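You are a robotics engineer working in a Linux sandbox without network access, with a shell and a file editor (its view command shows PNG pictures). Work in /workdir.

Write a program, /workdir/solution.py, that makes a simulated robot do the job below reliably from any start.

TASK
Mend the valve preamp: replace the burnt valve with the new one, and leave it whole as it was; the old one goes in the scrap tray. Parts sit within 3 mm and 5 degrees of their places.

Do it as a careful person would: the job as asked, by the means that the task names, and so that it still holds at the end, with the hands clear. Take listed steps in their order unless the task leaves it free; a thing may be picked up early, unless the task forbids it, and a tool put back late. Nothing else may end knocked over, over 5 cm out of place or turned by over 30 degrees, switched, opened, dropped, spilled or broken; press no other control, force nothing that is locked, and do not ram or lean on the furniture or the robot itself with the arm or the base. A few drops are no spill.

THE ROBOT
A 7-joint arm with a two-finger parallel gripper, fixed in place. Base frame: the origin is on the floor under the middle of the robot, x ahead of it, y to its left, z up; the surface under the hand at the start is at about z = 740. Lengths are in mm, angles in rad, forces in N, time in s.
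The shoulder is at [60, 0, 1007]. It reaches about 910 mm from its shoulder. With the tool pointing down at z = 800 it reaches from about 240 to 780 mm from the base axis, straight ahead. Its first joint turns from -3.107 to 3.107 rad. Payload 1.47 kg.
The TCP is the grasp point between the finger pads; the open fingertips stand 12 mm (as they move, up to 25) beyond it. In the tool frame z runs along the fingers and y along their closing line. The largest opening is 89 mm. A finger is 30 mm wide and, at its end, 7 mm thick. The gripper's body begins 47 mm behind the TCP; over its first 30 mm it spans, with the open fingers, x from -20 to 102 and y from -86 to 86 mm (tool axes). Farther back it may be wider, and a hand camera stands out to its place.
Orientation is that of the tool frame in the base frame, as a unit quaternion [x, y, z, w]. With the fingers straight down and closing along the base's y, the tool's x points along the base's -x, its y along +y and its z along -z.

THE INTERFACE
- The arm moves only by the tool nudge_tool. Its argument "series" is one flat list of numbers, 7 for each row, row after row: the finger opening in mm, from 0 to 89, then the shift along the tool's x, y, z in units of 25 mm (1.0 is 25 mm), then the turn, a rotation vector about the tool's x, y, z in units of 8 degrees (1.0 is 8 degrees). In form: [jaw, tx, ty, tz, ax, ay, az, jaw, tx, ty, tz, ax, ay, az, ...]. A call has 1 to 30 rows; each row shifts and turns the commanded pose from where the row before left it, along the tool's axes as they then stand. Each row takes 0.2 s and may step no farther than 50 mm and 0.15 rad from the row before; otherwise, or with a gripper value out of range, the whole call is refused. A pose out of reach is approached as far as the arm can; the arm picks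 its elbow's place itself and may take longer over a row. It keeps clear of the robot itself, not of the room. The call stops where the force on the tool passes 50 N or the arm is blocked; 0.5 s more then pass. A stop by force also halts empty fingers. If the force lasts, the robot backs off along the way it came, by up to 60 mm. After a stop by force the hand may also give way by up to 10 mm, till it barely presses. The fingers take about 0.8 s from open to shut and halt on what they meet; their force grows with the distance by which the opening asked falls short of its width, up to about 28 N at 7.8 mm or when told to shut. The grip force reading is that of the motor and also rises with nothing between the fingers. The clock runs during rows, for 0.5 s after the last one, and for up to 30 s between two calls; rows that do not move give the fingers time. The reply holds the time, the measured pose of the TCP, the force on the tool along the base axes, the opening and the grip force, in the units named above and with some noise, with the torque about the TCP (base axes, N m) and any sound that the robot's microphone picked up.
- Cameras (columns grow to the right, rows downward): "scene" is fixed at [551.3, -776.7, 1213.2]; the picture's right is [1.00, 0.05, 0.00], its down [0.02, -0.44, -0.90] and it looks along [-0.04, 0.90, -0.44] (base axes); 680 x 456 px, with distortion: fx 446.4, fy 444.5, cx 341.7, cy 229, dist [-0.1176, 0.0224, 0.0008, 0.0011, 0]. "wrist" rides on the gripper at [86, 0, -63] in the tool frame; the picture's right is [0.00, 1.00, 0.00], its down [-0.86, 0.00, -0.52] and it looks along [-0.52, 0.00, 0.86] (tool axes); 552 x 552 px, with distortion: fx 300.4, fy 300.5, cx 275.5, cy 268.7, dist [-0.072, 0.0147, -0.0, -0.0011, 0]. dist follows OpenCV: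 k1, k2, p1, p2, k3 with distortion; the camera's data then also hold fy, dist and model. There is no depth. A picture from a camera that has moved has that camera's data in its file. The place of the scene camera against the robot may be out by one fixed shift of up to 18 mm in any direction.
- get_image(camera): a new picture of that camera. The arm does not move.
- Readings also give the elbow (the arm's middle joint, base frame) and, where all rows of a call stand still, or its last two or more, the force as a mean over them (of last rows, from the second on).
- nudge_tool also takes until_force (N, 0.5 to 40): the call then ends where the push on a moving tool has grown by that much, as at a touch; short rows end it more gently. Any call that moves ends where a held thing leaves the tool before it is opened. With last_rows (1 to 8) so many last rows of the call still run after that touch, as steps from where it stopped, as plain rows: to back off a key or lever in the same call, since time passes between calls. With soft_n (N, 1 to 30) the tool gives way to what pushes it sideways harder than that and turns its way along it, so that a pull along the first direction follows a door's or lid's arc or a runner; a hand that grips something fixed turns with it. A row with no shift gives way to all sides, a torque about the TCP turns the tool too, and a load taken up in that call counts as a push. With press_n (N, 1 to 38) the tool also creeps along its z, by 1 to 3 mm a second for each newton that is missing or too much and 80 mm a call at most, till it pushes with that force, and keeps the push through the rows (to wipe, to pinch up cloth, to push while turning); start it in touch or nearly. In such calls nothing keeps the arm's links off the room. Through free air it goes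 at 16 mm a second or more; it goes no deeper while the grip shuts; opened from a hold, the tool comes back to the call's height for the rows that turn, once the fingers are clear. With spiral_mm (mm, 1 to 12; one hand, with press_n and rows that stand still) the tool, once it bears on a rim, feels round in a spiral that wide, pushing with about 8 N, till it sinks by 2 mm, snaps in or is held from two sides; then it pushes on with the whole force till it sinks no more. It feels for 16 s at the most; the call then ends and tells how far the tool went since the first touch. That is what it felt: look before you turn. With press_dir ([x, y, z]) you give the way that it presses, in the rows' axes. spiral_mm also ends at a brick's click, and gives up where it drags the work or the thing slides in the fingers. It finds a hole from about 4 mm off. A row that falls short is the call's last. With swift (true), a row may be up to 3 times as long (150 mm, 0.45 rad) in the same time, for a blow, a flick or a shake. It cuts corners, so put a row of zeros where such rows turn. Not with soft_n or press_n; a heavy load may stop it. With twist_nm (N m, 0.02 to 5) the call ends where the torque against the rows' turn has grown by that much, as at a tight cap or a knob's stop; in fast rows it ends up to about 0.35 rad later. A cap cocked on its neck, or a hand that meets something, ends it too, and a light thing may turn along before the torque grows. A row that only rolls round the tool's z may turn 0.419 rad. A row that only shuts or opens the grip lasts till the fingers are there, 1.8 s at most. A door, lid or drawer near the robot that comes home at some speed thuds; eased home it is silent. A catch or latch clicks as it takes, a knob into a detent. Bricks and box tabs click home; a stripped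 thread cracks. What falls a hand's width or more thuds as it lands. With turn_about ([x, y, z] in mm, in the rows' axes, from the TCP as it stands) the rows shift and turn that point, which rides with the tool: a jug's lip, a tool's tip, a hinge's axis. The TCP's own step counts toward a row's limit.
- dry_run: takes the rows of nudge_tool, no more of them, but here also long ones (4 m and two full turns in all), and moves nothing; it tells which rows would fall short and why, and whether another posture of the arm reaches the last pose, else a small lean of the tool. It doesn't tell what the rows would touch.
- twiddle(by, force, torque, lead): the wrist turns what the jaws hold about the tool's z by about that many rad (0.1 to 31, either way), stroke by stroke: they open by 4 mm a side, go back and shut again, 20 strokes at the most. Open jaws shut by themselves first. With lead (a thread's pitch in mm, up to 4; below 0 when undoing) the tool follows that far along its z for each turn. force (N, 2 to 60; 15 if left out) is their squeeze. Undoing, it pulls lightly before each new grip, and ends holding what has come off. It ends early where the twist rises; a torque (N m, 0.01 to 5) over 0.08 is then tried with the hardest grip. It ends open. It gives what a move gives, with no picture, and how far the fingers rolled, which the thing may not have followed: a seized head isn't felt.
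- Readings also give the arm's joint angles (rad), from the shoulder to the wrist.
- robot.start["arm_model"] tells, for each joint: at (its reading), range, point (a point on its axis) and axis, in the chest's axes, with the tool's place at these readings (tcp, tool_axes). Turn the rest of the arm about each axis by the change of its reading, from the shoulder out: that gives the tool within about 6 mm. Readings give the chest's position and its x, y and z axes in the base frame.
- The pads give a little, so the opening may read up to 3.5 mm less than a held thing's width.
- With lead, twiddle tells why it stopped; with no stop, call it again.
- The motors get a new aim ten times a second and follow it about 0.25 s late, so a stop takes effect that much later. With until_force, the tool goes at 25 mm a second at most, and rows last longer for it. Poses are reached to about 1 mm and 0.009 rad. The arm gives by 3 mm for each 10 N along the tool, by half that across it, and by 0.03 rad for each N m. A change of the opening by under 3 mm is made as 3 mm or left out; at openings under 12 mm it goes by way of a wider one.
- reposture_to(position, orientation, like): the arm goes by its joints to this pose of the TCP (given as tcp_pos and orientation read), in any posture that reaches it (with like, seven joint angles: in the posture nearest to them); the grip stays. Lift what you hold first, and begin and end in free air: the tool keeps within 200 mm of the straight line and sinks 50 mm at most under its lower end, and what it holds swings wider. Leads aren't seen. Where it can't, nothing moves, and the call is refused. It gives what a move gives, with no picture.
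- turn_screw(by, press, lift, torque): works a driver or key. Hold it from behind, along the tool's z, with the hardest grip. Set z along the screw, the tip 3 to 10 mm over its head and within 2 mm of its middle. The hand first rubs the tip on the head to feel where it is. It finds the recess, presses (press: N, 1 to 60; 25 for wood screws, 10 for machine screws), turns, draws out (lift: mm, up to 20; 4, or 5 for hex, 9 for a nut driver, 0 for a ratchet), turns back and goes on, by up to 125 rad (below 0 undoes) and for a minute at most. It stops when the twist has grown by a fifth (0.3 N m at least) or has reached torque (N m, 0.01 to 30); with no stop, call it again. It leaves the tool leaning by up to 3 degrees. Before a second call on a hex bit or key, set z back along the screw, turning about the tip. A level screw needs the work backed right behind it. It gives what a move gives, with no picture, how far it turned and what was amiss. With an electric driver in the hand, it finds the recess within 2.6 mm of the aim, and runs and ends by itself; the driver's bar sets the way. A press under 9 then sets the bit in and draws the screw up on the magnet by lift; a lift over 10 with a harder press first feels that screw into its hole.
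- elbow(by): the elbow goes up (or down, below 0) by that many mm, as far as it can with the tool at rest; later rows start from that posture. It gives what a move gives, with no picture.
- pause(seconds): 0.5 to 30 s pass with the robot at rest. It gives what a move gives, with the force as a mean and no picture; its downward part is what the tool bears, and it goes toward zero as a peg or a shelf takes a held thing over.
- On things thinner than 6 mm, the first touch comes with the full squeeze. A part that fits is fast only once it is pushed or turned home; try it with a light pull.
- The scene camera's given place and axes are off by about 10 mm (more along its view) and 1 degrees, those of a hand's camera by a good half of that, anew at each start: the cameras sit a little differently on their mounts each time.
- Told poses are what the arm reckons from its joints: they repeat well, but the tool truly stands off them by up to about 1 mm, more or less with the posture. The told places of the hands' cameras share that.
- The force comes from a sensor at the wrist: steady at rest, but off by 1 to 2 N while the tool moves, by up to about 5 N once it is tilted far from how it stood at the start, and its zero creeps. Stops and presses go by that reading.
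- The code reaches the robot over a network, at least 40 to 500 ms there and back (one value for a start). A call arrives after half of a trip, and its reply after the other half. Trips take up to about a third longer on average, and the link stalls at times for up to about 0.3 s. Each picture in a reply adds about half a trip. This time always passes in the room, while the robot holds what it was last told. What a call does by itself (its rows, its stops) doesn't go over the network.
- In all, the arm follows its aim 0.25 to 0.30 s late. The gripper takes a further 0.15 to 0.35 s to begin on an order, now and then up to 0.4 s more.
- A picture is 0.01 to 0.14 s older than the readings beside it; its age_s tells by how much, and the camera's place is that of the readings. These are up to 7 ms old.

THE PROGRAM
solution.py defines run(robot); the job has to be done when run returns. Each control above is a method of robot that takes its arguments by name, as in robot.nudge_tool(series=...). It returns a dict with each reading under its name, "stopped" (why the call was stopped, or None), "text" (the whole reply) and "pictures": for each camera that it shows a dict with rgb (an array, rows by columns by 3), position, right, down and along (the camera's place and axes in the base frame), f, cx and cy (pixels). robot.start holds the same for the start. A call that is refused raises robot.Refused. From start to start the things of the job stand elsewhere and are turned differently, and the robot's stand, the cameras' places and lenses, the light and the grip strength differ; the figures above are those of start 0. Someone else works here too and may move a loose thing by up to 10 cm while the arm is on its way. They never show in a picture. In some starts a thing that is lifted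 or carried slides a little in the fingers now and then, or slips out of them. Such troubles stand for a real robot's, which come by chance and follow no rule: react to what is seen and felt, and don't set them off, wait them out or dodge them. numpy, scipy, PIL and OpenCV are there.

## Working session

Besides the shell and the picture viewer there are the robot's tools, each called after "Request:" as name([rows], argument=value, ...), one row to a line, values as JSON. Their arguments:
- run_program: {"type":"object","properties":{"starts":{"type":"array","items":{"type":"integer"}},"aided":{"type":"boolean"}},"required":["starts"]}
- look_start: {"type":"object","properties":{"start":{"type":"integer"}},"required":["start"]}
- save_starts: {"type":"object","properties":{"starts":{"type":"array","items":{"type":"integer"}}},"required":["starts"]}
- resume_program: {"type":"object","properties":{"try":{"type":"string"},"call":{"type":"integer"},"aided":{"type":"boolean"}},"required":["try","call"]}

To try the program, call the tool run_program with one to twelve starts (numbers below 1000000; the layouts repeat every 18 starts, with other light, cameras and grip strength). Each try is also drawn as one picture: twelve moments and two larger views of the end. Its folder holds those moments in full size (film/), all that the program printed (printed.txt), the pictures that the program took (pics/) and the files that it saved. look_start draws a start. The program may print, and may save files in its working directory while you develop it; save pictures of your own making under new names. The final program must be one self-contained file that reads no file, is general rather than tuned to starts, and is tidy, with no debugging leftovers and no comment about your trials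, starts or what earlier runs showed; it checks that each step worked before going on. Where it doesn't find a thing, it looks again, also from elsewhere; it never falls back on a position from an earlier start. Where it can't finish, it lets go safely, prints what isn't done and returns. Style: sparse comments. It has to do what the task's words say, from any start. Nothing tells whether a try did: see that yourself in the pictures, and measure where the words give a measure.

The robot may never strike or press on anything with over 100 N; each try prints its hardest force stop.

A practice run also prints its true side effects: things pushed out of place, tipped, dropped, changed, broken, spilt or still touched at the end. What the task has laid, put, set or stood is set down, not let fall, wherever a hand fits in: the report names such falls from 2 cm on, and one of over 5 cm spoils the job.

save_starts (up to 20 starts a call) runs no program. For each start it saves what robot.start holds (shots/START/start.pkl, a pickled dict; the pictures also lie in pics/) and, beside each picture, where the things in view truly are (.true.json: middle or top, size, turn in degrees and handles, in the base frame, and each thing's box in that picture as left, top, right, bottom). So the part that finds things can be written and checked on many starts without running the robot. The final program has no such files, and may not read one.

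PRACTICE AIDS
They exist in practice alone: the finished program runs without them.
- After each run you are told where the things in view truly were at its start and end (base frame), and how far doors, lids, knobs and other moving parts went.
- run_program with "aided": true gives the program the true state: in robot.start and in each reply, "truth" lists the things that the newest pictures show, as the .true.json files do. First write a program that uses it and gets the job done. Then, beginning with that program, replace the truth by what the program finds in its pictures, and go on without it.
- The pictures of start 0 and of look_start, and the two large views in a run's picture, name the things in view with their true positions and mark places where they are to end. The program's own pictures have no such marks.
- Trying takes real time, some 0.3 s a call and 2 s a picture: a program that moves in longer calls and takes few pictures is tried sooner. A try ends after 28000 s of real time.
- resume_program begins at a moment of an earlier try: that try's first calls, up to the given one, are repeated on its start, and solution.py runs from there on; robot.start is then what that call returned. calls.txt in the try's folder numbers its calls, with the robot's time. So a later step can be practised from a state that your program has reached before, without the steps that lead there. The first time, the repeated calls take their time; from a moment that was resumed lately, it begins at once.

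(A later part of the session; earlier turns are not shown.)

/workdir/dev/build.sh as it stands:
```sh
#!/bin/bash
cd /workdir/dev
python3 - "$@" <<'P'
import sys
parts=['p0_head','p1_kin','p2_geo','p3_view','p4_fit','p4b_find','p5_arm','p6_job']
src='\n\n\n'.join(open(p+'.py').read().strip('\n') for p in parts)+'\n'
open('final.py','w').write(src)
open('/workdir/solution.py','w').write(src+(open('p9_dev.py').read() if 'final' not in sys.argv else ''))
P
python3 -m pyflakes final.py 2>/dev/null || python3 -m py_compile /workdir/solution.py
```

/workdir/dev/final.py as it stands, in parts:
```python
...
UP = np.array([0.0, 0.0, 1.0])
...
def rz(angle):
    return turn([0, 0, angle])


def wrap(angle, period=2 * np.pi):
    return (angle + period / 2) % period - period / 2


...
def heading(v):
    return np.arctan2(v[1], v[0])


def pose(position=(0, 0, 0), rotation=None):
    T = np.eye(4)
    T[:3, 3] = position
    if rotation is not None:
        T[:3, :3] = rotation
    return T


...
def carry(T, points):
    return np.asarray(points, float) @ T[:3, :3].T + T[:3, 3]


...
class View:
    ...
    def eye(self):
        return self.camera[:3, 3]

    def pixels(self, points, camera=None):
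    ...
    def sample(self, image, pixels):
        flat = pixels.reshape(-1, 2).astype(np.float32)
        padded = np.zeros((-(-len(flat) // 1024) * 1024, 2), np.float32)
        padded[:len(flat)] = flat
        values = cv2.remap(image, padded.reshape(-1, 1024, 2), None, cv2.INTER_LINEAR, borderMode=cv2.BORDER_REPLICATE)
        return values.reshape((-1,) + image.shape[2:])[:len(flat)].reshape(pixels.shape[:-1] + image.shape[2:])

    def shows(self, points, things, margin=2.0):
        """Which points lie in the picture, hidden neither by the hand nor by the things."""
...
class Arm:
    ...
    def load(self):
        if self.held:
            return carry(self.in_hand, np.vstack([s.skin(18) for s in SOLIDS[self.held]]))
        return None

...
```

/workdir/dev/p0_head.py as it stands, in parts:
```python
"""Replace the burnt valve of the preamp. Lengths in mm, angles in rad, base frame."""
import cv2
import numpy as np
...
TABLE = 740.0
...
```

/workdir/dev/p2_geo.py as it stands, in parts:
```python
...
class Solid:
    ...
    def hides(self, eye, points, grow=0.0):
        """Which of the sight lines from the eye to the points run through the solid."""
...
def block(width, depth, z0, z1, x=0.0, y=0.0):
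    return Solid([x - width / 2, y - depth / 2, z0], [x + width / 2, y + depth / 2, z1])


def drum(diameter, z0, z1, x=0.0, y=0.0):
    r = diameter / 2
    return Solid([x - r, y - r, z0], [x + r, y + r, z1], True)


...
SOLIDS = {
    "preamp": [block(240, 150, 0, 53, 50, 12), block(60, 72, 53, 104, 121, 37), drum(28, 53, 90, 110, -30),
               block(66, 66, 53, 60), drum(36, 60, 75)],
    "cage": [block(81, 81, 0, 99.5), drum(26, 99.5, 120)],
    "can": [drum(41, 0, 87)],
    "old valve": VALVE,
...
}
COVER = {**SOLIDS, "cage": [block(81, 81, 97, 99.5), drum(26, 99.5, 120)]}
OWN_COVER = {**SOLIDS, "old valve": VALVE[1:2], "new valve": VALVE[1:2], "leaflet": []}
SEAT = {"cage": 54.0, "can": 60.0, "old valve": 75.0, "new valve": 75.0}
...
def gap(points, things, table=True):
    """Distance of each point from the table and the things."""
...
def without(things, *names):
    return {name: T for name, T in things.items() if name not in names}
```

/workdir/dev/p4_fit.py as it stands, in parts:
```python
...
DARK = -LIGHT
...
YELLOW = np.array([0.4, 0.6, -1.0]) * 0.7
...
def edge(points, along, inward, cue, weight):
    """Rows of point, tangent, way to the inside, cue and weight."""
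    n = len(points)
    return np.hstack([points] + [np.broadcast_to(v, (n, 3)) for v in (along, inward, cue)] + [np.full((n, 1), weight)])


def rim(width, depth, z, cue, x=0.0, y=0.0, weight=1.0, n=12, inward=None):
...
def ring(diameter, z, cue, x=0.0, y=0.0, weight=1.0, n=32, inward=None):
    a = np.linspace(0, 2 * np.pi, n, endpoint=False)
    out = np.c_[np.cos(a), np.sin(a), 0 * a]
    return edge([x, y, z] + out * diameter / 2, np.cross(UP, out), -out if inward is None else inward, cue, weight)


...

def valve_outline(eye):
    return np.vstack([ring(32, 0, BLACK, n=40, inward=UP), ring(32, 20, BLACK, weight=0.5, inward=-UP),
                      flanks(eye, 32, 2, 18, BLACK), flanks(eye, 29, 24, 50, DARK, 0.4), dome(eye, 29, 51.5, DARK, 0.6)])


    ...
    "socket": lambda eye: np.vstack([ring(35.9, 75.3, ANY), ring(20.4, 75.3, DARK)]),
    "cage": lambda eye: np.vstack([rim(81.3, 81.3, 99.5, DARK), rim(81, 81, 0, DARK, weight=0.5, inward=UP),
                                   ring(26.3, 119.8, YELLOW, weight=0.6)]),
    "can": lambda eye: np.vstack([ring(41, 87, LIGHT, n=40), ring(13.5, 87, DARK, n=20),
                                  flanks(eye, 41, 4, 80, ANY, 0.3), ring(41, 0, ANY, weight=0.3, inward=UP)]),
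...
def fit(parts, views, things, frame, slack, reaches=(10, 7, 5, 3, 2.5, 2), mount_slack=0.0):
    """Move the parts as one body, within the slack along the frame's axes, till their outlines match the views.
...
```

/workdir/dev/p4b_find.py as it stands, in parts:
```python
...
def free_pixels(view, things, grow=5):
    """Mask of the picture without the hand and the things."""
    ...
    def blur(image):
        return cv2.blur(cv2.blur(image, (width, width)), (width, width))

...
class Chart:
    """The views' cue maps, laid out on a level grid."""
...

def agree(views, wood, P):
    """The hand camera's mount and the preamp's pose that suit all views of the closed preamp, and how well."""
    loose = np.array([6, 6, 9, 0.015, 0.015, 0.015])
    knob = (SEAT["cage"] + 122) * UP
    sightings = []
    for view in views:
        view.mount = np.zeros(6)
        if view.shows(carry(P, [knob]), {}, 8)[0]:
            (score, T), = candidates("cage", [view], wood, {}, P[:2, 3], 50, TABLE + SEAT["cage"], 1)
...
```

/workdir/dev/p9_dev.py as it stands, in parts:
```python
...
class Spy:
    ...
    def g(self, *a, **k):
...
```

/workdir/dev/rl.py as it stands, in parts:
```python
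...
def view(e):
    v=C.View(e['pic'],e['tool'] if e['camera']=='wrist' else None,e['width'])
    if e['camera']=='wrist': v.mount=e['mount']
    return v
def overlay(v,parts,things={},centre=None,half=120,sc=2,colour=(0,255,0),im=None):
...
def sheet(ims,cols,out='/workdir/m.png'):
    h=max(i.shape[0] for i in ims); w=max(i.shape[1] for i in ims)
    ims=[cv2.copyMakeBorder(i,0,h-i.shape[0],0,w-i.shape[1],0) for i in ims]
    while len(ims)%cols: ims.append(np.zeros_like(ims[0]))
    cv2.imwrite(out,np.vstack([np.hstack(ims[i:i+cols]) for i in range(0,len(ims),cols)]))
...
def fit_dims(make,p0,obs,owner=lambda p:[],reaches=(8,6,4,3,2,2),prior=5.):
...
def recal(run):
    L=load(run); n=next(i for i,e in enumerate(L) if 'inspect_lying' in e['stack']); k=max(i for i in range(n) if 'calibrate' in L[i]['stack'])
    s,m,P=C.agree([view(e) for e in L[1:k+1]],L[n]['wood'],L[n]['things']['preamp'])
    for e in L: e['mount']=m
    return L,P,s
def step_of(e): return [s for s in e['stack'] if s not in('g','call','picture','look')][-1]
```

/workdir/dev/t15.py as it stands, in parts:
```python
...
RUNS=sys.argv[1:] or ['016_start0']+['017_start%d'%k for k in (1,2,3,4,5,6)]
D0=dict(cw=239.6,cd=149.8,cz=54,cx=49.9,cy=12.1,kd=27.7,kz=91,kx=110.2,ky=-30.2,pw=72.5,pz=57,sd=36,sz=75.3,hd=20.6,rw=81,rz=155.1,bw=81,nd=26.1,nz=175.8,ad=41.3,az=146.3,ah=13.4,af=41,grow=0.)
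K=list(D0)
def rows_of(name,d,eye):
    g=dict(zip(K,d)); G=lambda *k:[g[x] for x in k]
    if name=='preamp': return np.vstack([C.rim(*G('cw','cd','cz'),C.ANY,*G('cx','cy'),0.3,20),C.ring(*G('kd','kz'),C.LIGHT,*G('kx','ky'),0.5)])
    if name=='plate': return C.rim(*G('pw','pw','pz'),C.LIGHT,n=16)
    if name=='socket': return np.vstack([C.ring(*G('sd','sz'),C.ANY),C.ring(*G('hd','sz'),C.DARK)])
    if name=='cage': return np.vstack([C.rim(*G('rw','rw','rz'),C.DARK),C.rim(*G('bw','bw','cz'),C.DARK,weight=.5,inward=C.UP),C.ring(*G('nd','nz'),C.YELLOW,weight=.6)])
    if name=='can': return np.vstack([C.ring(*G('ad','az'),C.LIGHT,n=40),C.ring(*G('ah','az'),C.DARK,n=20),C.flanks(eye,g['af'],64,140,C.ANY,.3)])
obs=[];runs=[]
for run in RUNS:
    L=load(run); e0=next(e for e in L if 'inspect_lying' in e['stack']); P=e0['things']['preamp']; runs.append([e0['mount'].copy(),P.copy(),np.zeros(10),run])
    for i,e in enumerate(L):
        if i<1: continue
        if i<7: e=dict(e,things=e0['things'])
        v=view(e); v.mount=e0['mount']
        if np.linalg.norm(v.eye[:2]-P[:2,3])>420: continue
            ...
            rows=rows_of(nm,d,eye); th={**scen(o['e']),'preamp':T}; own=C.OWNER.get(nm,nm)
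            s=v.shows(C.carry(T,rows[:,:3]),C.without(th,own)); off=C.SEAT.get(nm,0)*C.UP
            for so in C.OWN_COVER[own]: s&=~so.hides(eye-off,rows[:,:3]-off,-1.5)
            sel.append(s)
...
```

View /workdir/m.png

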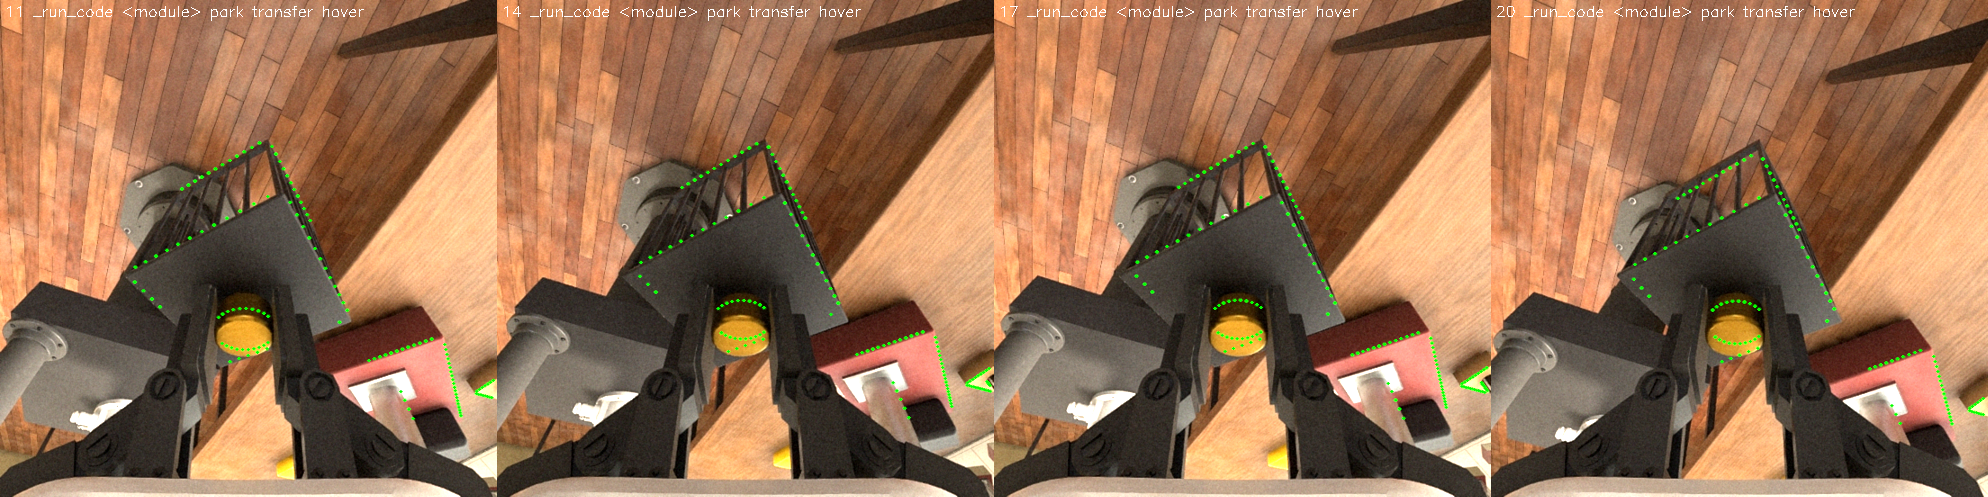

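```bash
cd /workdir; for k in 2 3 4 5 6; do echo "-- $k"; grep -E 'follow' runs/017_start$k/printed.txt | cut -c13-170; done; grep -A12 'put_in(cage)' runs/017_start3/printed.txt | head -14 | cut -c1-150; rm -f m.png; python3 dev/rl.py 017_start3 3 1 30 31 32
```

```text
-- 2
share 0.54 (first 0.54) moved [0.8 0.5 0.6] rot [ 0.  -0.1 -0. ] middle [388.6 456.6 801.7] | truth [390.0, 457.0, 801.0] yaw -48.0 tilt 92 [0.9s]
share 0.78 (first 0.65) moved [-2.1 -0.4 -2.4] rot [-0.1 -3.5 -0.1] middle [586.6 273.7 828. ] | truth [588.0, 272.0, 827.0] yaw -69.0 tilt 1 [0.8s]
share 0.76 (first 0.76) moved [0.2 0.4 0.3] rot [ 0.4  0.2 -0.1] middle [387.6 457.4 846. ] | truth [389.0, 457.0, 846.0] yaw -122.0 tilt 0 [0.8s]
share 0.93 (first 0.93) moved [ 0.2 -0.7  0.4] rot [ 0.1 -0.1  0. ] middle [648.2  -2.3 827.9] | truth [648.0, -3.0, 826.0] yaw -122.0 tilt 0 [0.6s]
share 0.79 (first 0.66) moved [0.7 1.5 0.5] rot [-3.6 -0.2 -0.1] middle [ 516.5 -188.3  807.4] | truth [517.0, -190.0, 806.0] yaw 175.0 tilt 91 [0.8s]
share 0.65 (first 0.65) moved [-0.9  0.   0.2] rot [-0.   0.3 -0. ] middle [448.4 126.9 884.1] | truth [449.0, 126.0, 883.0] yaw -121.0 tilt 2 [0.8s]
share 0.70 (first 0.70) moved [-1.7 -0.3  0.5] rot [-0.2  0.6 -0. ] middle [449.5 128.8 884.9] | truth [449.0, 128.0, 885.0] yaw -123.0 tilt 1 [0.8s]
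share 0.77 (first 0.77) moved [ 0.  -0.4  0.6] rot [-0.   0.2 -0. ] middle [449.1 127.8 954.1] | truth [449.0, 127.0, 952.0] yaw -122.0 tilt 0 [0.7s]
share 0.55 (first 0.55) moved [ 0.3 -0.2  0.4] rot [-0.1  0.1 -0.1] middle [449.4 126.5 977. ] | truth [450.0, 126.0, 977.0] yaw -122.0 tilt 0 [0.7s]
-- 3
share 0.54 (first 0.54) moved [ 0.  -0.  -0.2] rot [-0. -0.  0.] middle [ 56.3 564.  800.9] | truth [56.0, 566.0, 800.0] yaw -11.0 tilt 92 [0.7s]
share 0.88 (first 0.88) moved [-0.1  0.2  0.9] rot [ 0.   0.1 -0. ] middle [297.  749.8 830. ] | truth [297.0, 751.0, 828.0] yaw -157.0 tilt 0 [0.8s]
share 0.77 (first 0.42) moved [-0.2  0.1 -6.1] rot [-0.2 -0.2 -0.7] middle [546.5  84.3 839.7] | truth [546.0, 84.0, 837.0] yaw -46.0 tilt 0 [0.9s]
share 0.67 (first 0.67) moved [-0.3 -0.   0.9] rot [-0.   0.1 -0. ] middle [196.7 404.5 828.9] | truth [197.0, 404.0, 827.0] yaw -51.0 tilt 0 [0.8s]
share 0.77 (first 0.62) moved [-2.7 -0.8  1.8] rot [ 0.6 -2.2  0. ] middle [638.  391.2 808.7] | truth [640.0, 390.0, 806.0] yaw 55.0 tilt 91 [0.7s]
share 0.72 (first 0.44) moved [-4.9  0.6 -1.4] rot [0.1 1.6 0. ] middle [296.5 752.5 829.4] | truth [296.0, 751.0, 829.0] yaw -72.0 tilt 1 [0.8s]
share 0.75 (first 0.75) moved [-0.  -0.2 -0.3] rot [-0. -0.  0.] middle [328.4 554.6 883.3] | truth [328.0, 555.0, 882.0] yaw -48.0 tilt 2 [0.7s]
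share 0.78 (first 0.78) moved [ 0.7  0.1 -0.4] rot [-0.  -0.1  0. ] middle [327.8 554.3 952.5] | truth [328.0, 554.0, 951.0] yaw -52.0 tilt 0 [0.8s]
share 0.77 (first 0.77) moved [-0.5 -0.2 -0.2] rot [-0.   0.1  0. ] middle [326.2 553.7 975.2] | truth [326.0, 554.0, 975.0] yaw -46.0 tilt 0 [0.8s]
share 0.78 (first 0.43) moved [-1.2 -0.5 -0.3] rot [0.  0.4 5.1] middle [326.2 554.4 975.2] | truth [325.0, 555.0, 975.0] yaw -40.0 tilt 1 [0.8s]
-- 4
share 0.70 (first 0.70) moved [-0.1 -0.  -0.8] rot [-0.  -0.1  0. ] middle [259.6 715.6 830.3] | truth [258.0, 717.0, 828.0] yaw -54.0 tilt 3 [0.7s]
share 0.86 (first 0.86) moved [ 0.3 -0.2  0.9] rot [-0.2 -0.1 -0. ] middle [548.7 116.2 846.6] | truth [549.0, 115.0, 846.0] yaw -49.0 tilt 0 [0.8s]
share 0.99 (first 0.99) moved [-0.   0.4  0.5] rot [ 0.  -0.3  0. ] middle [ -9.5 555.7 829.1] | truth [-8.0, 555.0, 828.0] yaw -49.0 tilt 0 [0.7s]
share 0.80 (first 0.80) moved [-0.2 -0.4  1.6] rot [-0.1  0.  -0. ] middle [573.3 424.1 805.3] | truth [575.0, 423.0, 806.0] yaw -103.0 tilt 91 [0.8s]
share 0.77 (first 0.77) moved [-0.6  0.4  0.4] rot [ 0.   0.2 -0. ] middle [278.6 405.2 883.4] | truth [279.0, 404.0, 882.0] yaw -48.0 tilt 0 [0.7s]
share 0.94 (first 0.94) moved [0.2 0.2 0.2] rot [-0.   0.1  0. ] middle [280.  406.2 952.5] | truth [282.0, 405.0, 951.0] yaw -49.0 tilt 0 [0.7s]
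share 0.76 (first 0.76) moved [-0.7 -0.6  0. ] rot [-0.   0.1  0. ] middle [279.3 406.5 975.1] | truth [281.0, 406.0, 975.0] yaw -50.0 tilt 0 [0.8s]
-- 5
share 0.55 (first 0.15) moved [-3.7  0.2 -2.4] rot [ 0.2 -1.6 -0. ] middle [ 41.3 534.  795.7] | truth [42.0, 537.0, 796.0] yaw 4.0 tilt 90 [0.7s]
share 0.78 (first 0.39) moved [-0.2  0.1 -3.5] rot [0.1 1.3 0.1] middle [366.1 679.  827.3] | truth [367.0, 678.0, 826.0] yaw -59.0 tilt 2 [0.8s]
-- 6
share 0.92 (first 0.74) moved [-2.4  0.5 -0.6] rot [0.1 3.6 0.1] middle [792.9 318.  829. ] | truth [793.0, 319.0, 827.0] yaw 140.0 tilt 1 [0.8s]
share 0.76 (first 0.48) moved [-0.1 -0.1 -0.6] rot [ 0.8 -0.7 -0. ] middle [ 526.5 -298.7  845.6] | truth [527.0, -298.0, 846.0] yaw -109.0 tilt 0 [0.8s]
share 0.92 (first 0.92) moved [0.1 0.1 0.6] rot [ 0.2 -0.3  0. ] middle [468.7 378.9 828.3] | truth [468.0, 379.0, 827.0] yaw -110.0 tilt 0 [0.8s]
share 0.83 (first 0.56) moved [-2.5 -0.1  0.1] rot [-0.  -2.8  0. ] middle [ 831.9 -162.   808.6] | truth [832.0, -163.0, 806.0] yaw -69.0 tilt 92 [0.8s]
share 0.61 (first 0.61) moved [-0.5  0.3 -0.5] rot [-0.   0.2 -0. ] middle [790.9 319.  829.9] | truth [790.0, 319.0, 829.0] yaw -133.0 tilt 0 [0.8s]
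share 0.73 (first 0.73) moved [-0.5  0.2  0.2] rot [ 0.   0.2 -0. ] middle [618.4 109.8 884.3] | truth [618.0, 111.0, 883.0] yaw -113.0 tilt 1 [0.8s]
share 0.72 (first 0.72) moved [-0.7  0.2  0.7] rot [0.  0.2 0. ] middle [617.1 111.7 884.2] | truth [616.0, 112.0, 884.0] yaw -110.0 tilt 1 [0.7s]
share 0.81 (first 0.81) moved [ 0.1 -0.1 -0. ] rot [-0.1  0.2 -0. ] middle [618.8 109.6 952.9] | truth [618.0, 110.0, 952.0] yaw -111.0 tilt 0 [0.7s]
share 0.66 (first 0.66) moved [-0.2 -0.3 -0. ] rot [-0.1  0.2 -0.1] middle [618.3 109.8 975.5] | truth [618.0, 111.0, 975.0] yaw -109.0 tilt 0 [0.6s]
== put_in(cage) t=491 call 332
   plan(cage,preamp) tilt -0 spin 15 target [326.7 554.  794.4] yaw -45.9 tilt 0.0 [0.2s]
== pick(cage) t=491 call 332
      [335] picture #30
   confirm(cage) True share 0.81 moved [ 0.1 -0.1  0.3] 0.6 [0.0s]
   plan(cage,preamp) tilt -0 spin 15 target [326.7 554.  794.4] yaw -45.9 tilt 0.0 [0.0s]
      [349] picture #31
   follow() share 0.77 (first 0.77) moved [-0.5 -0.2 -0.2] rot [-0.   0.1  0. ] middle [326.2 553.7 975.2] | truth [326.0, 554.0, 975.0] yaw -46.0 til
   confirm(preamp) True share 0.79 moved [-0.1  0.3  0.1] 0.2 [0.0s]
== lower() t=514 call 349
      [359] nudge_tool [327.1 554.6 929. ] F [ 0.2 -0.6 -0.1] w 25.6 heard None | stopped in row 6: the force on the tool changed by as much as was as
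      [366] nudge_tool [329.4 554.5 929.3] F [ 0.1  0.  -1.8] w 25.6 heard None | stopped in row 6: the force on the tool changed by as much as was as
      [373] nudge_tool [327.3 554.9 929.2] F [-0.1  0.3 -1.8] w 25.6 heard None | stopped in row 6: the force on the tool changed by as much as was as
--
```

View /workdir/m.png

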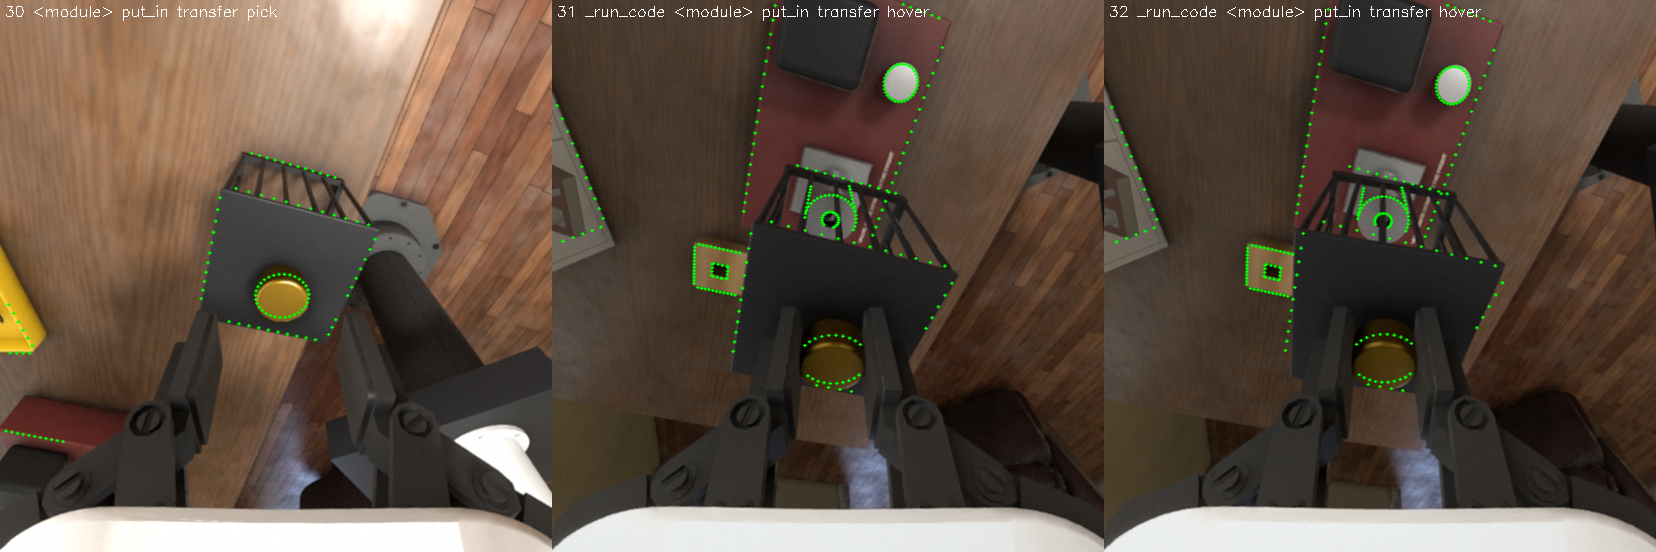

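```bash
cd /workdir/dev; cat > t17.py <<'E'
from rl import *
ims=[]
for run,sel in (('017_start2',(1,4,5)),('017_start6',(0,3)),('017_start4',(0,3,4))):
    L,P,s=recal(run); H=[e for e in L if e['held']]
    for k in sel:
        e=H[k]; v=view(e); T=e['tool']@e['in_hand']
        im=overlay(v,{e['held']:T},{},C.carry(T,[0,0,25]),110,2.4); ims.append(cv2.convertScaleAbs(im,alpha=1.7))
sheet(ims,4)
E
rm -f ../m.png; python3 t17.py
```

```text
(no output)
```

View /workdir/m.png

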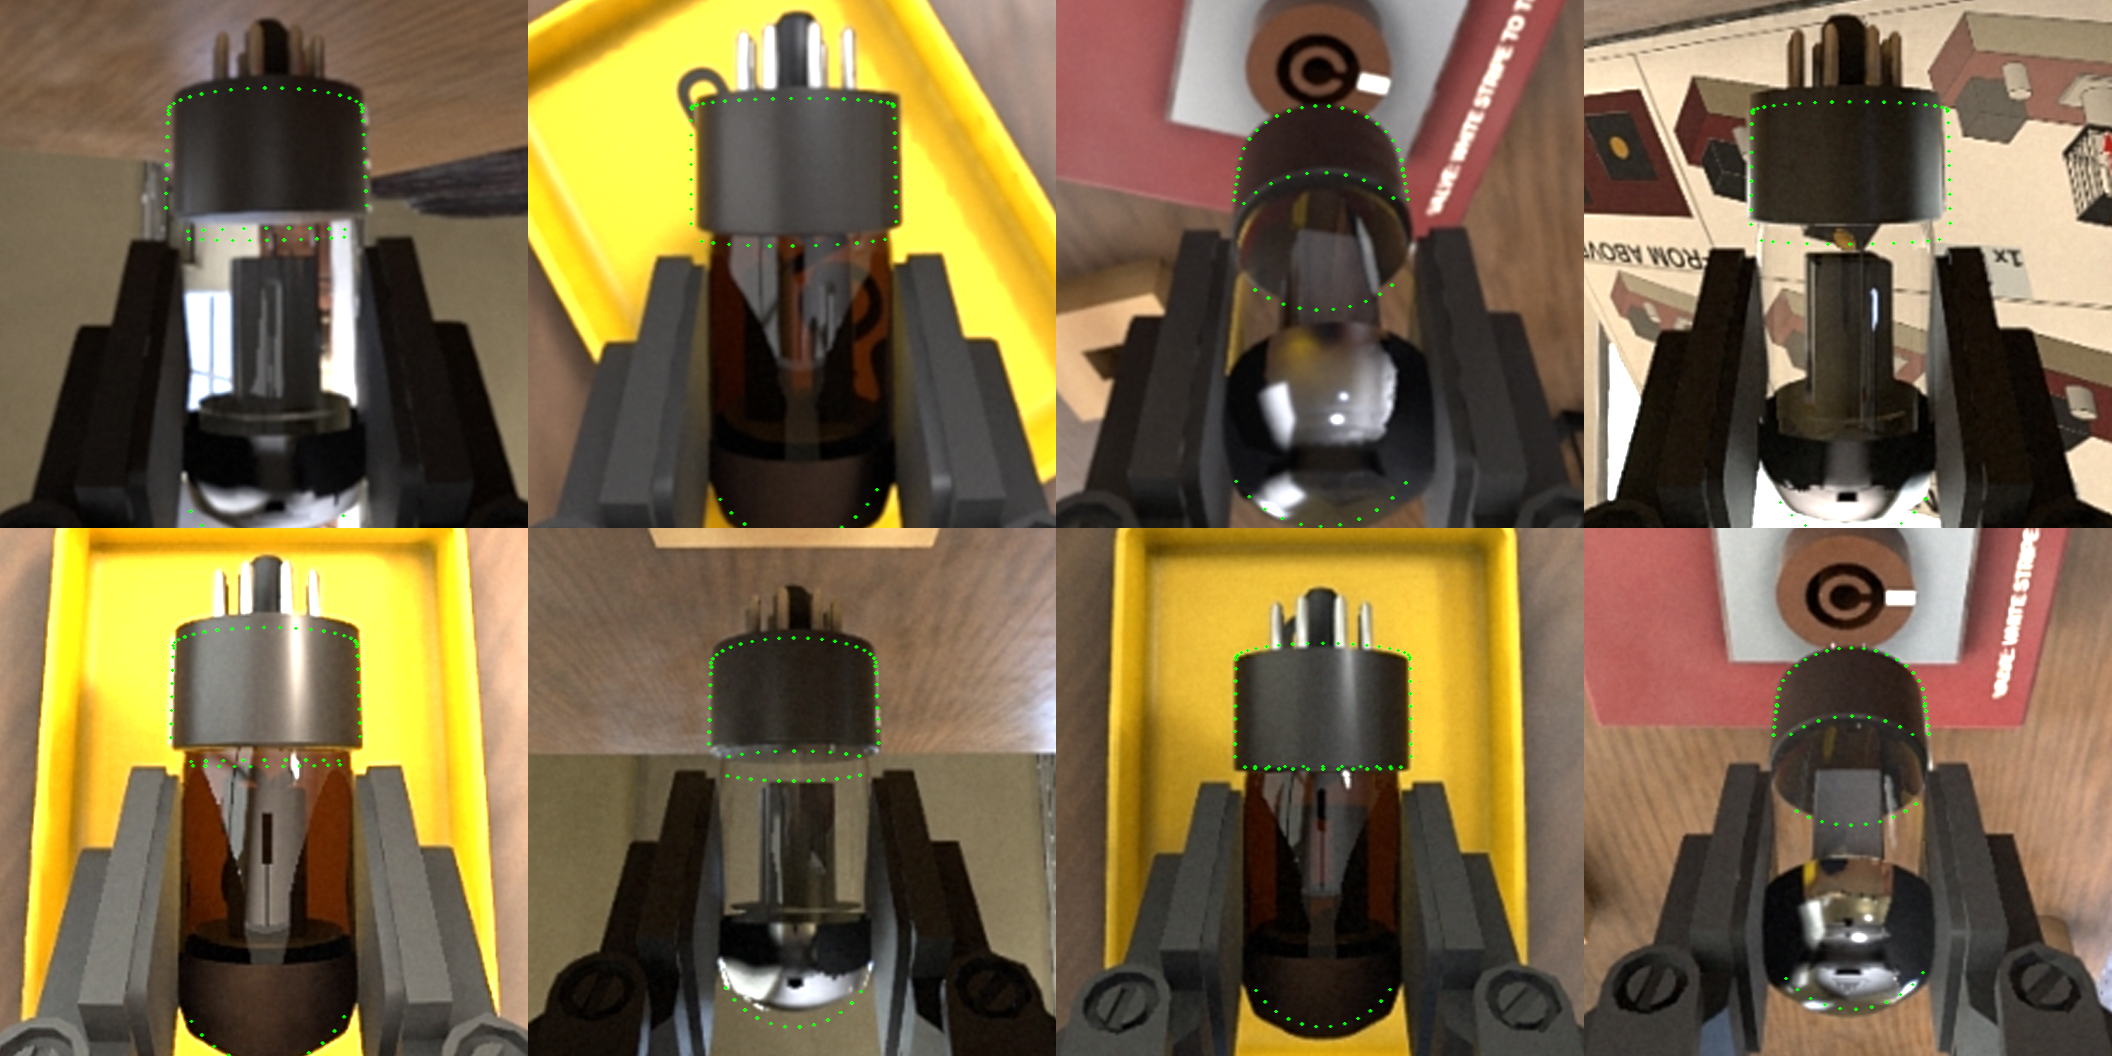

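```bash
cd /workdir; python3 - <<'E'
p='dev/p4_fit.py'; s=open(p).read()
s=s.replace('''def valve_outline(eye):''','''def shoulder(eye, diameter, z, radius, cue):
    """Where the sight lines graze the rounded upper edge of a cylinder."""
    rows = ring(diameter - 2 * radius, z - radius, cue)
    out, sight = -rows[:, 6:9], eye - rows[:, :3]
    slope = np.arctan2(-(out * sight).sum(1), sight[:, 2])[:, None]
    rows[:, :3] += radius * (out * np.cos(slope) + UP * np.sin(slope))
    return rows[(slope[:, 0] > -0.1) & (slope[:, 0] < 1.5)]


def cage_outline(eye):
    corners = [rz(k * np.pi / 2) @ [40.5, 40.5, 0] for k in range(4)]
    corners.sort(key=lambda corner: wrap(heading(corner - eye) - heading(-eye)))
    posts = [edge(corner + np.outer(np.linspace(8, 90, 10), UP), UP, -corner, DARK, 0.7) for corner in corners[::3]]
    return np.vstack([rim(81.3, 81.3, 99.5, DARK), rim(81, 81, 0, DARK, weight=0.7, inward=UP), *posts,
                      shoulder(eye, 26.2, 122, 3, YELLOW), ring(26.2, 100, YELLOW, weight=0.5, inward=UP)])


def valve_outline(eye):''')
a=s.index('    "cage": lambda eye'); b=s.index('    "can": lambda eye')
s=s[:a]+'    "cage": cage_outline,\n'+s[b:]
open(p,'w').write(s)
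E
dev/build.sh; cd dev; cat > t18.py <<'E'
from rl import *
from t14 import scen
RUNS=['016_start0']+['017_start%d'%k for k in (1,2,3,4,5,6)]
obs=[];ims=[]
for run in RUNS:
    L,P,s=recal(run); print(run,'%.2f'%s,P[:3,3],L[0]['mount'][:3],end=' | ')
    for i,e in enumerate(L):
        v=view(e)
        if e['held']=='cage' and not (run=='017_start1' and i>11): T=e['tool']@e['in_hand']; th={}
        elif 'cage' in e['things'] and step_of(e)=='pick' and np.linalg.norm(v.eye[:2]-e['things']['cage'][:2,3])<110 and e['at']['can']=='preamp' and ('cage' in e['fast'] or 'new valve' in e['fast']): T=e['things']['cage']; th=C.without(e['things'],'cage')
        else: continue
        M,s=C.fit({'cage':T},[v],th,T@C.pose([0,0,110]),[3,3,3,.01,.01,.05],(16,12,8,5,3,2.5,2)); print('%.2f'%s,end=' ')
        obs.append((v,M@T,th))
        if len(obs)%3==0: ims.append(cv2.convertScaleAbs(overlay(v,{'cage':M@T},th,C.carry(T,[0,0,90]),140,1.8),alpha=1.7))
    print()
print(fit_dims(lambda p,e:C.shoulder(e,p[0],p[1],p[2],C.YELLOW)[:99] if 0 else C.ring(p[0],p[1],C.YELLOW,inward=C.UP),[26,100],obs,lambda p:[C.drum(p[0],p[1],120)],(4,3,2)))
sheet(ims,4)
E
rm -f ../m.png; python3 t18.py
```

```text
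016_start0 0.77 [444.32  46.26 740.  ] [-8.44 -0.04  1.07] | 0.87 0.61 0.78 0.65 
017_start1 0.73 [348.72 334.03 740.  ] [ 2.2  -3.61 -5.55] | 0.77 0.74 
017_start2 0.72 [448.68 127.15 740.  ] [ 0.06 -3.94  5.22] | 0.74 0.77 0.79 0.82 
017_start3 0.75 [326.67 554.22 740.  ] [-1.74  2.19 -6.69] | 0.63 0.77 0.64 0.62 0.56 
017_start4 0.74 [279.19 405.45 740.  ] [ -0.17  12.64 -20.28] | 0.61 0.63 0.68 0.80 
017_start5 0.75 [192.24 612.39 740.  ] [-0.69 -3.15  4.14] | 0.88 
017_start6 0.84 [617.76 109.9  740.  ] [ 1.23 -7.01  0.62] | 0.77 0.71 0.70 0.64 
(array([21.37, 98.7 ]), np.float64(0.11), np.float64(2.19), 406)
```

View /workdir/m.png

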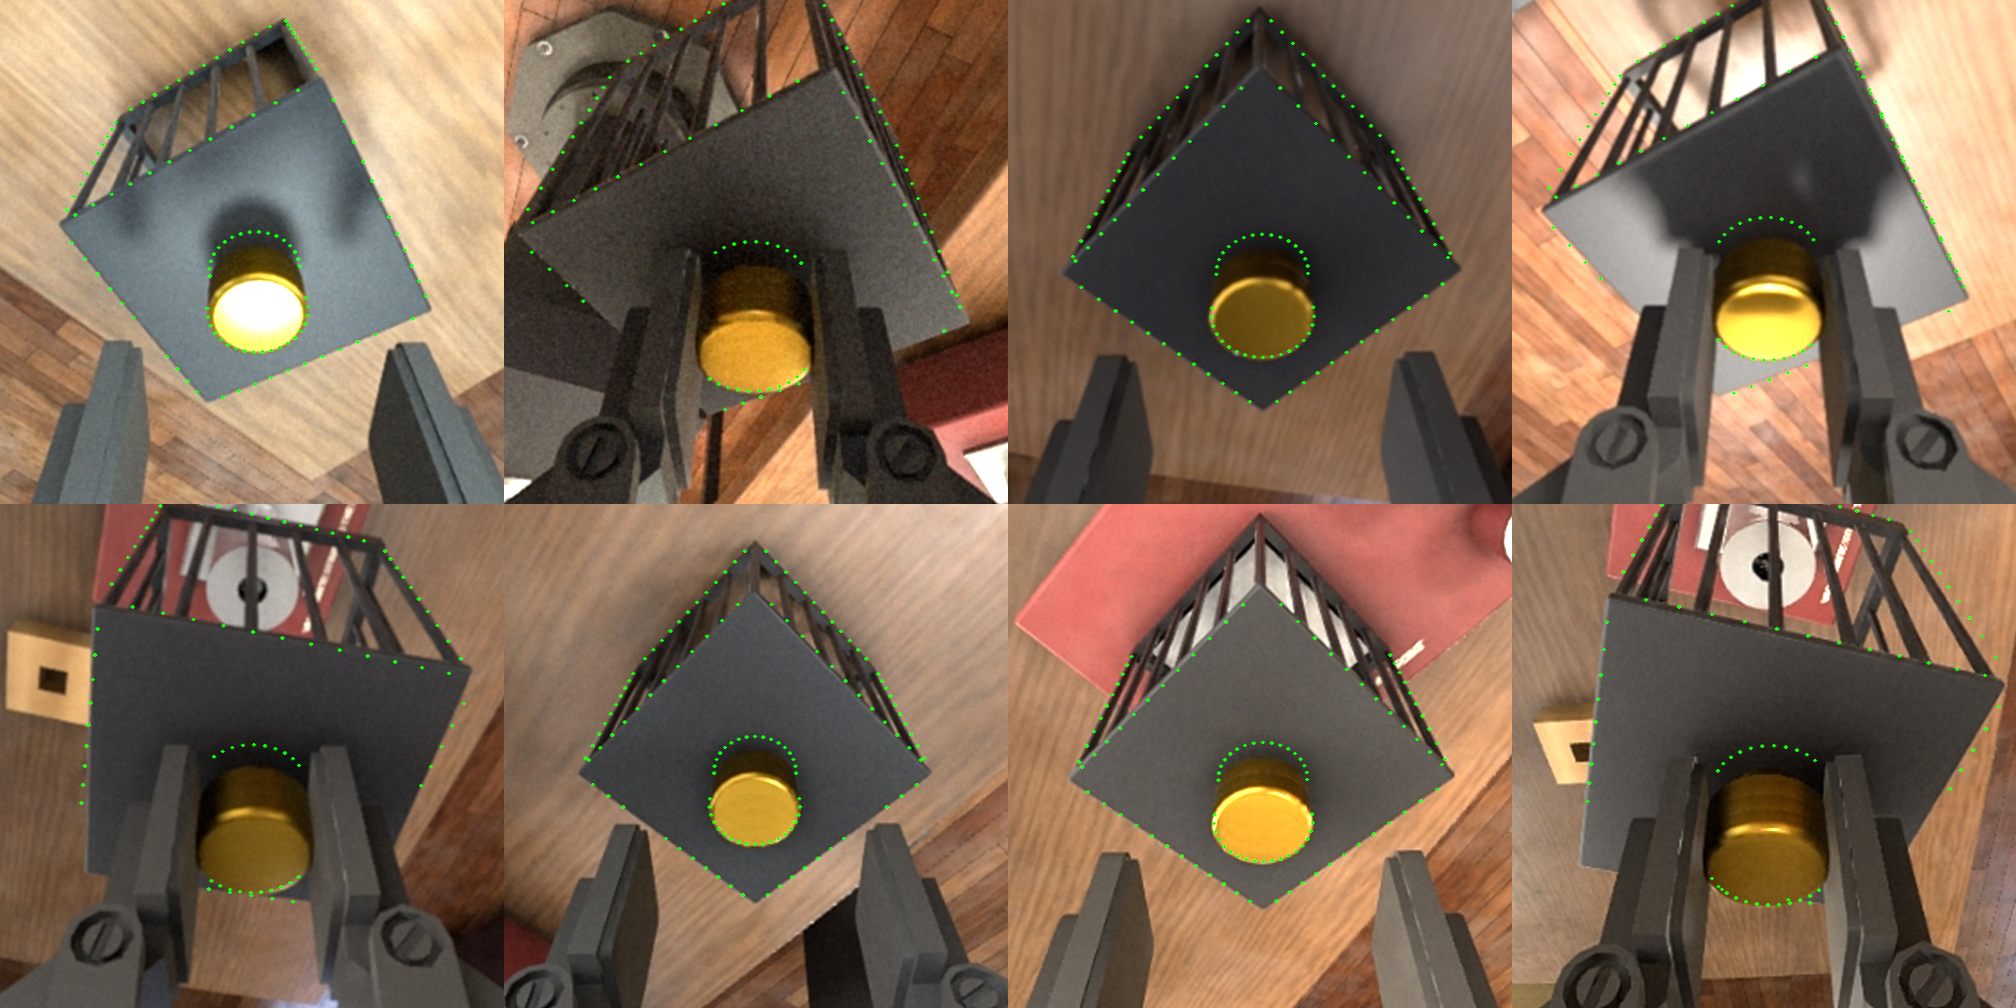

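```bash
cd /workdir/dev; python3 - <<'E'
s=open('t15.py').read()
s=s.replace("D0=dict(cw=239.6,cd=149.8,cz=54,cx=49.9,cy=12.1,kd=27.7,kz=91,kx=110.2,ky=-30.2,pw=72.5,pz=57,sd=36,sz=75.3,hd=20.6,rw=81,rz=155.1,bw=81,nd=26.1,nz=175.8,ad=41.3,az=146.3,ah=13.4,af=41,grow=0.)",
"D0=dict(cw=239.6,cd=149.3,cz=53,cx=49.9,cy=12.1,kd=27.6,kz=90,kx=110,ky=-30,pw=71,pz=56.9,sd=36,sz=75.3,hd=20.4,rw=81,rz=154,rb=151,bw=81,bz=54,nd=26.1,nz=176,nr=2.5,nb=161,po=40,ad=41,az=147,ah=13.5,af=41,grow=0.)")
a=s.index("    if name=='cage'"); b=s.index("    if name=='can'")
s=s[:a]+'''    if name=='cage':
        roof=C.rim(*G('rw','rw','rz'),C.DARK); facing=((eye-C.rim(81,81,0,C.DARK)[:,:3])*roof[:,6:9]).sum(1)<0; roof[facing,2]=g['rb']
        cs=[C.rz(k*np.pi/2)@[1,1,0] for k in range(4)]; cs.sort(key=lambda c:C.wrap(C.heading(40*c-eye)-C.heading(-eye)))
        posts=[C.edge(c*g['po']+np.outer(np.linspace(66,144,10),C.UP),C.UP,-c,C.DARK,.7) for c in cs[::3]]
        rows=C.ring(g['nd']-2*g['nr'],g['nz']-g['nr'],C.YELLOW); out=-rows[:,6:9]; sight=eye-C.ring(21,173,C.YELLOW)[:,:3]
        sl=np.arctan2(-(out*sight).sum(1),sight[:,2])[:,None]; rows[:,:3]+=g['nr']*(out*np.cos(sl)+C.UP*np.sin(sl)); far=(sl[:,0]>-.1)&(sl[:,0]<1.5)
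        bot=C.rim(*G('bw','bw','bz'),C.DARK,weight=.5,inward=C.UP)
        return np.vstack([roof,bot[facing],*posts,rows[far],C.ring(*G('nd','nb'),C.YELLOW,inward=C.UP)[sl[:,0]<-.15]])
'''+s[b:]
s=s.replace("s=v.shows(C.carry(T,rows[:,:3]),C.without(th,own))","s=v.shows(C.carry(T,rows[:,:3]+(3*C.UP if nm=='cage' else 0)),C.without(th,own,*(['can','old valve','new valve'] if nm=='cage' else [])))")
s=s.replace("for so in C.OWN_COVER[own]: s&=~so.hides(eye-off,rows[:,:3]-off,-1.5)","for so in C.OWN_COVER[own]: s&=~so.hides(eye-off,rows[:,:3]-off,-2.5)")
s=s.replace("L=load(run); e0","L,_,_=recal(run); e0")
open('t15b.py','w').write(s)
E
python3 t15b.py | tail -10
```

```text
2 17309 0.21855807080431075
cw 239.66(0.08) cd 149.32(0.05) cz 52.82(0.18) cx 49.97(0.03) cy 12.17(0.02) kd 27.63(0.04) kz 89.85(0.18) kx 110.08(0.04) ky -29.99(0.03) pw 71.01(0.05) pz 56.82(0.18) sd 35.87(0.06) sz 75.19(0.19) hd 20.30(0.06) rw 80.61(0.07) rz 153.94(0.20) rb 151.79(0.21) bw 81.22(0.08) bz 54.70(0.19) nd 25.78(0.07) nz 177.70(0.47) nr 5.34(0.66) nb 162.71(0.21) po 39.62(0.02) ad 41.06(0.05) az 146.90(0.19) ah 13.46(0.06) af 41.23(0.09) grow -0.01(0.02)
016_start0 [ 0.4  -0.4   0.36] [-0.06 -0.08  0.07] P [-0.02 -0.2  -0.26] -0.12
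017_start1 [ 0.53 -0.26  0.25] [ 0.09 -0.13 -0.22] P [ 0.44 -0.01  0.43] -0.02
017_start2 [-0.24 -0.04  0.  ] [-0.02  0.05  0.04] P [-0.01  0.14  0.22] -0.06
017_start3 [ 0.18 -0.54  0.21] [-0.13 -0.05  0.07] P [-0.04  0.06  0.1 ] -0.18
017_start4 [ 0.08 -0.59  0.79] [-0.07 -0.   -0.  ] P [ 0.11  0.04 -0.25] -0.03
017_start5 [-0.31 -0.42  0.41] [-0.02  0.09 -0.02] P [-0.21  0.22 -0.24] -0.07
017_start6 [-0.26  0.05 -0.06] [-0.01  0.05  0.06] P [-0.08 -0.08  0.16] -0.15
view rms [0.13 0.14 0.13] [0.02 0.02 0.02]
```

```bash
cd /workdir; python3 - <<'E'
p='dev/p4_fit.py'; s=open(p).read()
a=s.index('def cage_outline'); b=s.index('def valve_outline')
s=s[:a]+'''def cage_outline(eye):
    roof, foot = rim(80.6, 80.6, 100, DARK), rim(81.2, 81.2, 0.6, DARK, weight=0.7, inward=UP)
    facing = ((eye - roof[:, :3]) * roof[:, 6:9]).sum(1) < 0
    roof[facing, 2] = 97.8
    corners = sorted((rz(k * np.pi / 2) @ [39.6, 39.6, 0] for k in range(4)),
                     key=lambda corner: wrap(heading(corner - eye) - heading(-eye)))
    posts = [edge(corner + np.outer(np.linspace(12, 90, 10), UP), UP, -corner, DARK, 0.7) for corner in corners[::3]]
    return np.vstack([roof, foot[facing], *posts, shoulder(eye, 26, 122, 2.5, YELLOW),
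                      ring(25.8, 108.7, YELLOW, weight=0.5, inward=UP)])


'''+s[b:]
open(p,'w').write(s)
p='dev/p2_geo.py'; s=open(p).read()
s=s.replace("[block(81, 81, 0, 99.5), drum(26, 99.5, 120)]","[block(81, 81, 0, 100), drum(26, 100, 122)]").replace("[block(81, 81, 97, 99.5), drum(26, 99.5, 120)]","[block(81, 81, 97, 100), drum(26, 100, 122)]")
s=s.replace('OWN_COVER = {**SOLIDS, "old valve"','OWN_COVER = {**SOLIDS, "cage": [block(79, 79, 0, 100), drum(25.5, 108.7, 120)],\n             "old valve"')
open(p,'w').write(s)

p='dev/p4b_find.py'; s=open(p).read()
s=s.replace('''def agree(views''','''def table_map(views, wood, things):
    """Grid of places, and how far each lies inside the bare table top. Only there do the views' grains coincide."""
    pitch = 4
    chart = Chart(views, wood, things, np.array([60.0, 0.0]), 900, pitch)
    points = np.dstack([chart.grid, np.full(chart.grid.shape[:2], TABLE)])
    grains = []
    for view, (_, free) in zip(views, chart.maps):
        uv = view.pixels(points)
        seen = (view.sample(free, uv) > 0.99) & ((uv > 2) & (uv < view.size - 3)).all(2)
        seen = (seen & (((points - view.eye) ** 2).sum(2) < 1500 * (view.eye[2] - TABLE))).astype(np.float32)
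        light = np.log(view.sample(view.smooth, uv).mean(2) + 6) * seen
        fine, coarse = (cv2.GaussianBlur(light, (0, 0), s) / (cv2.GaussianBlur(seen, (0, 0), s) + 1e-4) for s in (0.75, 3))
        grains.append((np.clip(fine - coarse, -0.05, 0.05), seen))
    total, count = 0, 1e-6
    for (a, seen_a), (b, seen_b) in combinations(grains, 2):
        both = seen_a * seen_b
        ab, aa, bb, share = (cv2.blur(image * both, (15, 15)) for image in (a * b, a * a, b * b, 1))
        weight = both * (share > 0.5)
        total, count = total + weight * ab / np.sqrt(np.abs(aa * bb) + 1e-12), count + weight
    under = gap(points + 2 * UP, without(things, "leaflet"), table=False)
    sure = ndimage.distance_transform_edt((total / count > 0.55) | (under < 60)) * pitch > 45
    labels, _ = ndimage.label(sure)
    sure = np.isin(labels, np.setdiff1d(labels[under < 0], 0)) | (gap(points + 2 * UP, things, table=False) < 0)
    inside = np.zeros(sure.shape, np.uint8)
    cv2.fillConvexPoly(inside, cv2.convexHull(cv2.findNonZero(sure.astype(np.uint8))), 1)
    return points[::2, ::2], (ndimage.distance_transform_edt(inside) * pitch)[::2, ::2]


def agree(views''')
open(p,'w').write(s)
p='dev/p0_head.py'; s=open(p).read()
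s=s.replace("import cv2","from itertools import combinations\n\nimport cv2")
open(p,'w').write(s)
E
dev/build.sh; cd dev; sed -i 's/^print(fit_dims.*//' t18.py; python3 t18.py; cat > t19.py <<'E'
from rl import *
import time
ims=[]
for run in ['016_start0']+['017_start%d'%k for k in range(1,7)]:
    L=load(run); n=next(i for i,e in enumerate(L) if 'inspect_lying' in e['stack']); e=L[n]
    V=[view(x) for x in L[1:n]]
    for v in V: v.mount=e['mount']
    t0=time.time(); pts,ins=C.table_map(V,e['wood'],L[n+1]['things']); print(time.time()-t0)
    rgb=0;cnt=1e-6
    for v in V:
        uv=v.pixels(pts); m=(v.sample(C.free_pixels(v,{}),uv)>0.99)&((uv>2)&(uv<v.size-3)).all(2); rgb=rgb+v.sample(v.smooth,uv)*m[...,None]; cnt=cnt+m
    im=cv2.resize((rgb/cnt[...,None])[...,::-1].astype(np.uint8),None,fx=2,fy=2); ins=cv2.resize(ins,None,fx=2,fy=2)
    im[(ins>2)&(ins<7)]=(0,255,0); ims.append(im[::-1,120:])
sheet(ims,4)
E
rm -f ../m.png; python3 t19.py
```

```text
016_start0 0.86 [444.31  46.29 740.  ] [-8.32 -0.14  1.23] | 0.90 0.90 0.93 0.83 
017_start1 0.84 [348.66 333.88 740.  ] [ 2.72 -3.68 -5.3 ] | 0.85 0.81 
017_start2 0.84 [448.76 127.16 740.  ] [ 0.06 -3.97  5.33] | 0.74 0.77 0.74 0.86 
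017_start3 0.85 [326.5  554.26 740.  ] [-1.74  2.25 -6.45] | 0.68 0.87 0.83 0.93 0.99 
017_start4 0.83 [279.12 405.58 740.  ] [ -0.18  12.64 -19.6 ] | 0.80 0.94 0.82 0.84 
017_start5 0.86 [192.15 612.53 740.  ] [-0.66 -3.11  4.45] | 0.78 
017_start6 0.90 [617.78 110.01 740.  ] [ 1.22 -7.09  0.74] | 0.82 0.72 0.94 0.84 
0.5648205280303955
0.5707499980926514
0.5494704246520996
0.5369288921356201
0.5116820335388184
0.5632939338684082
0.49944543838500977
```

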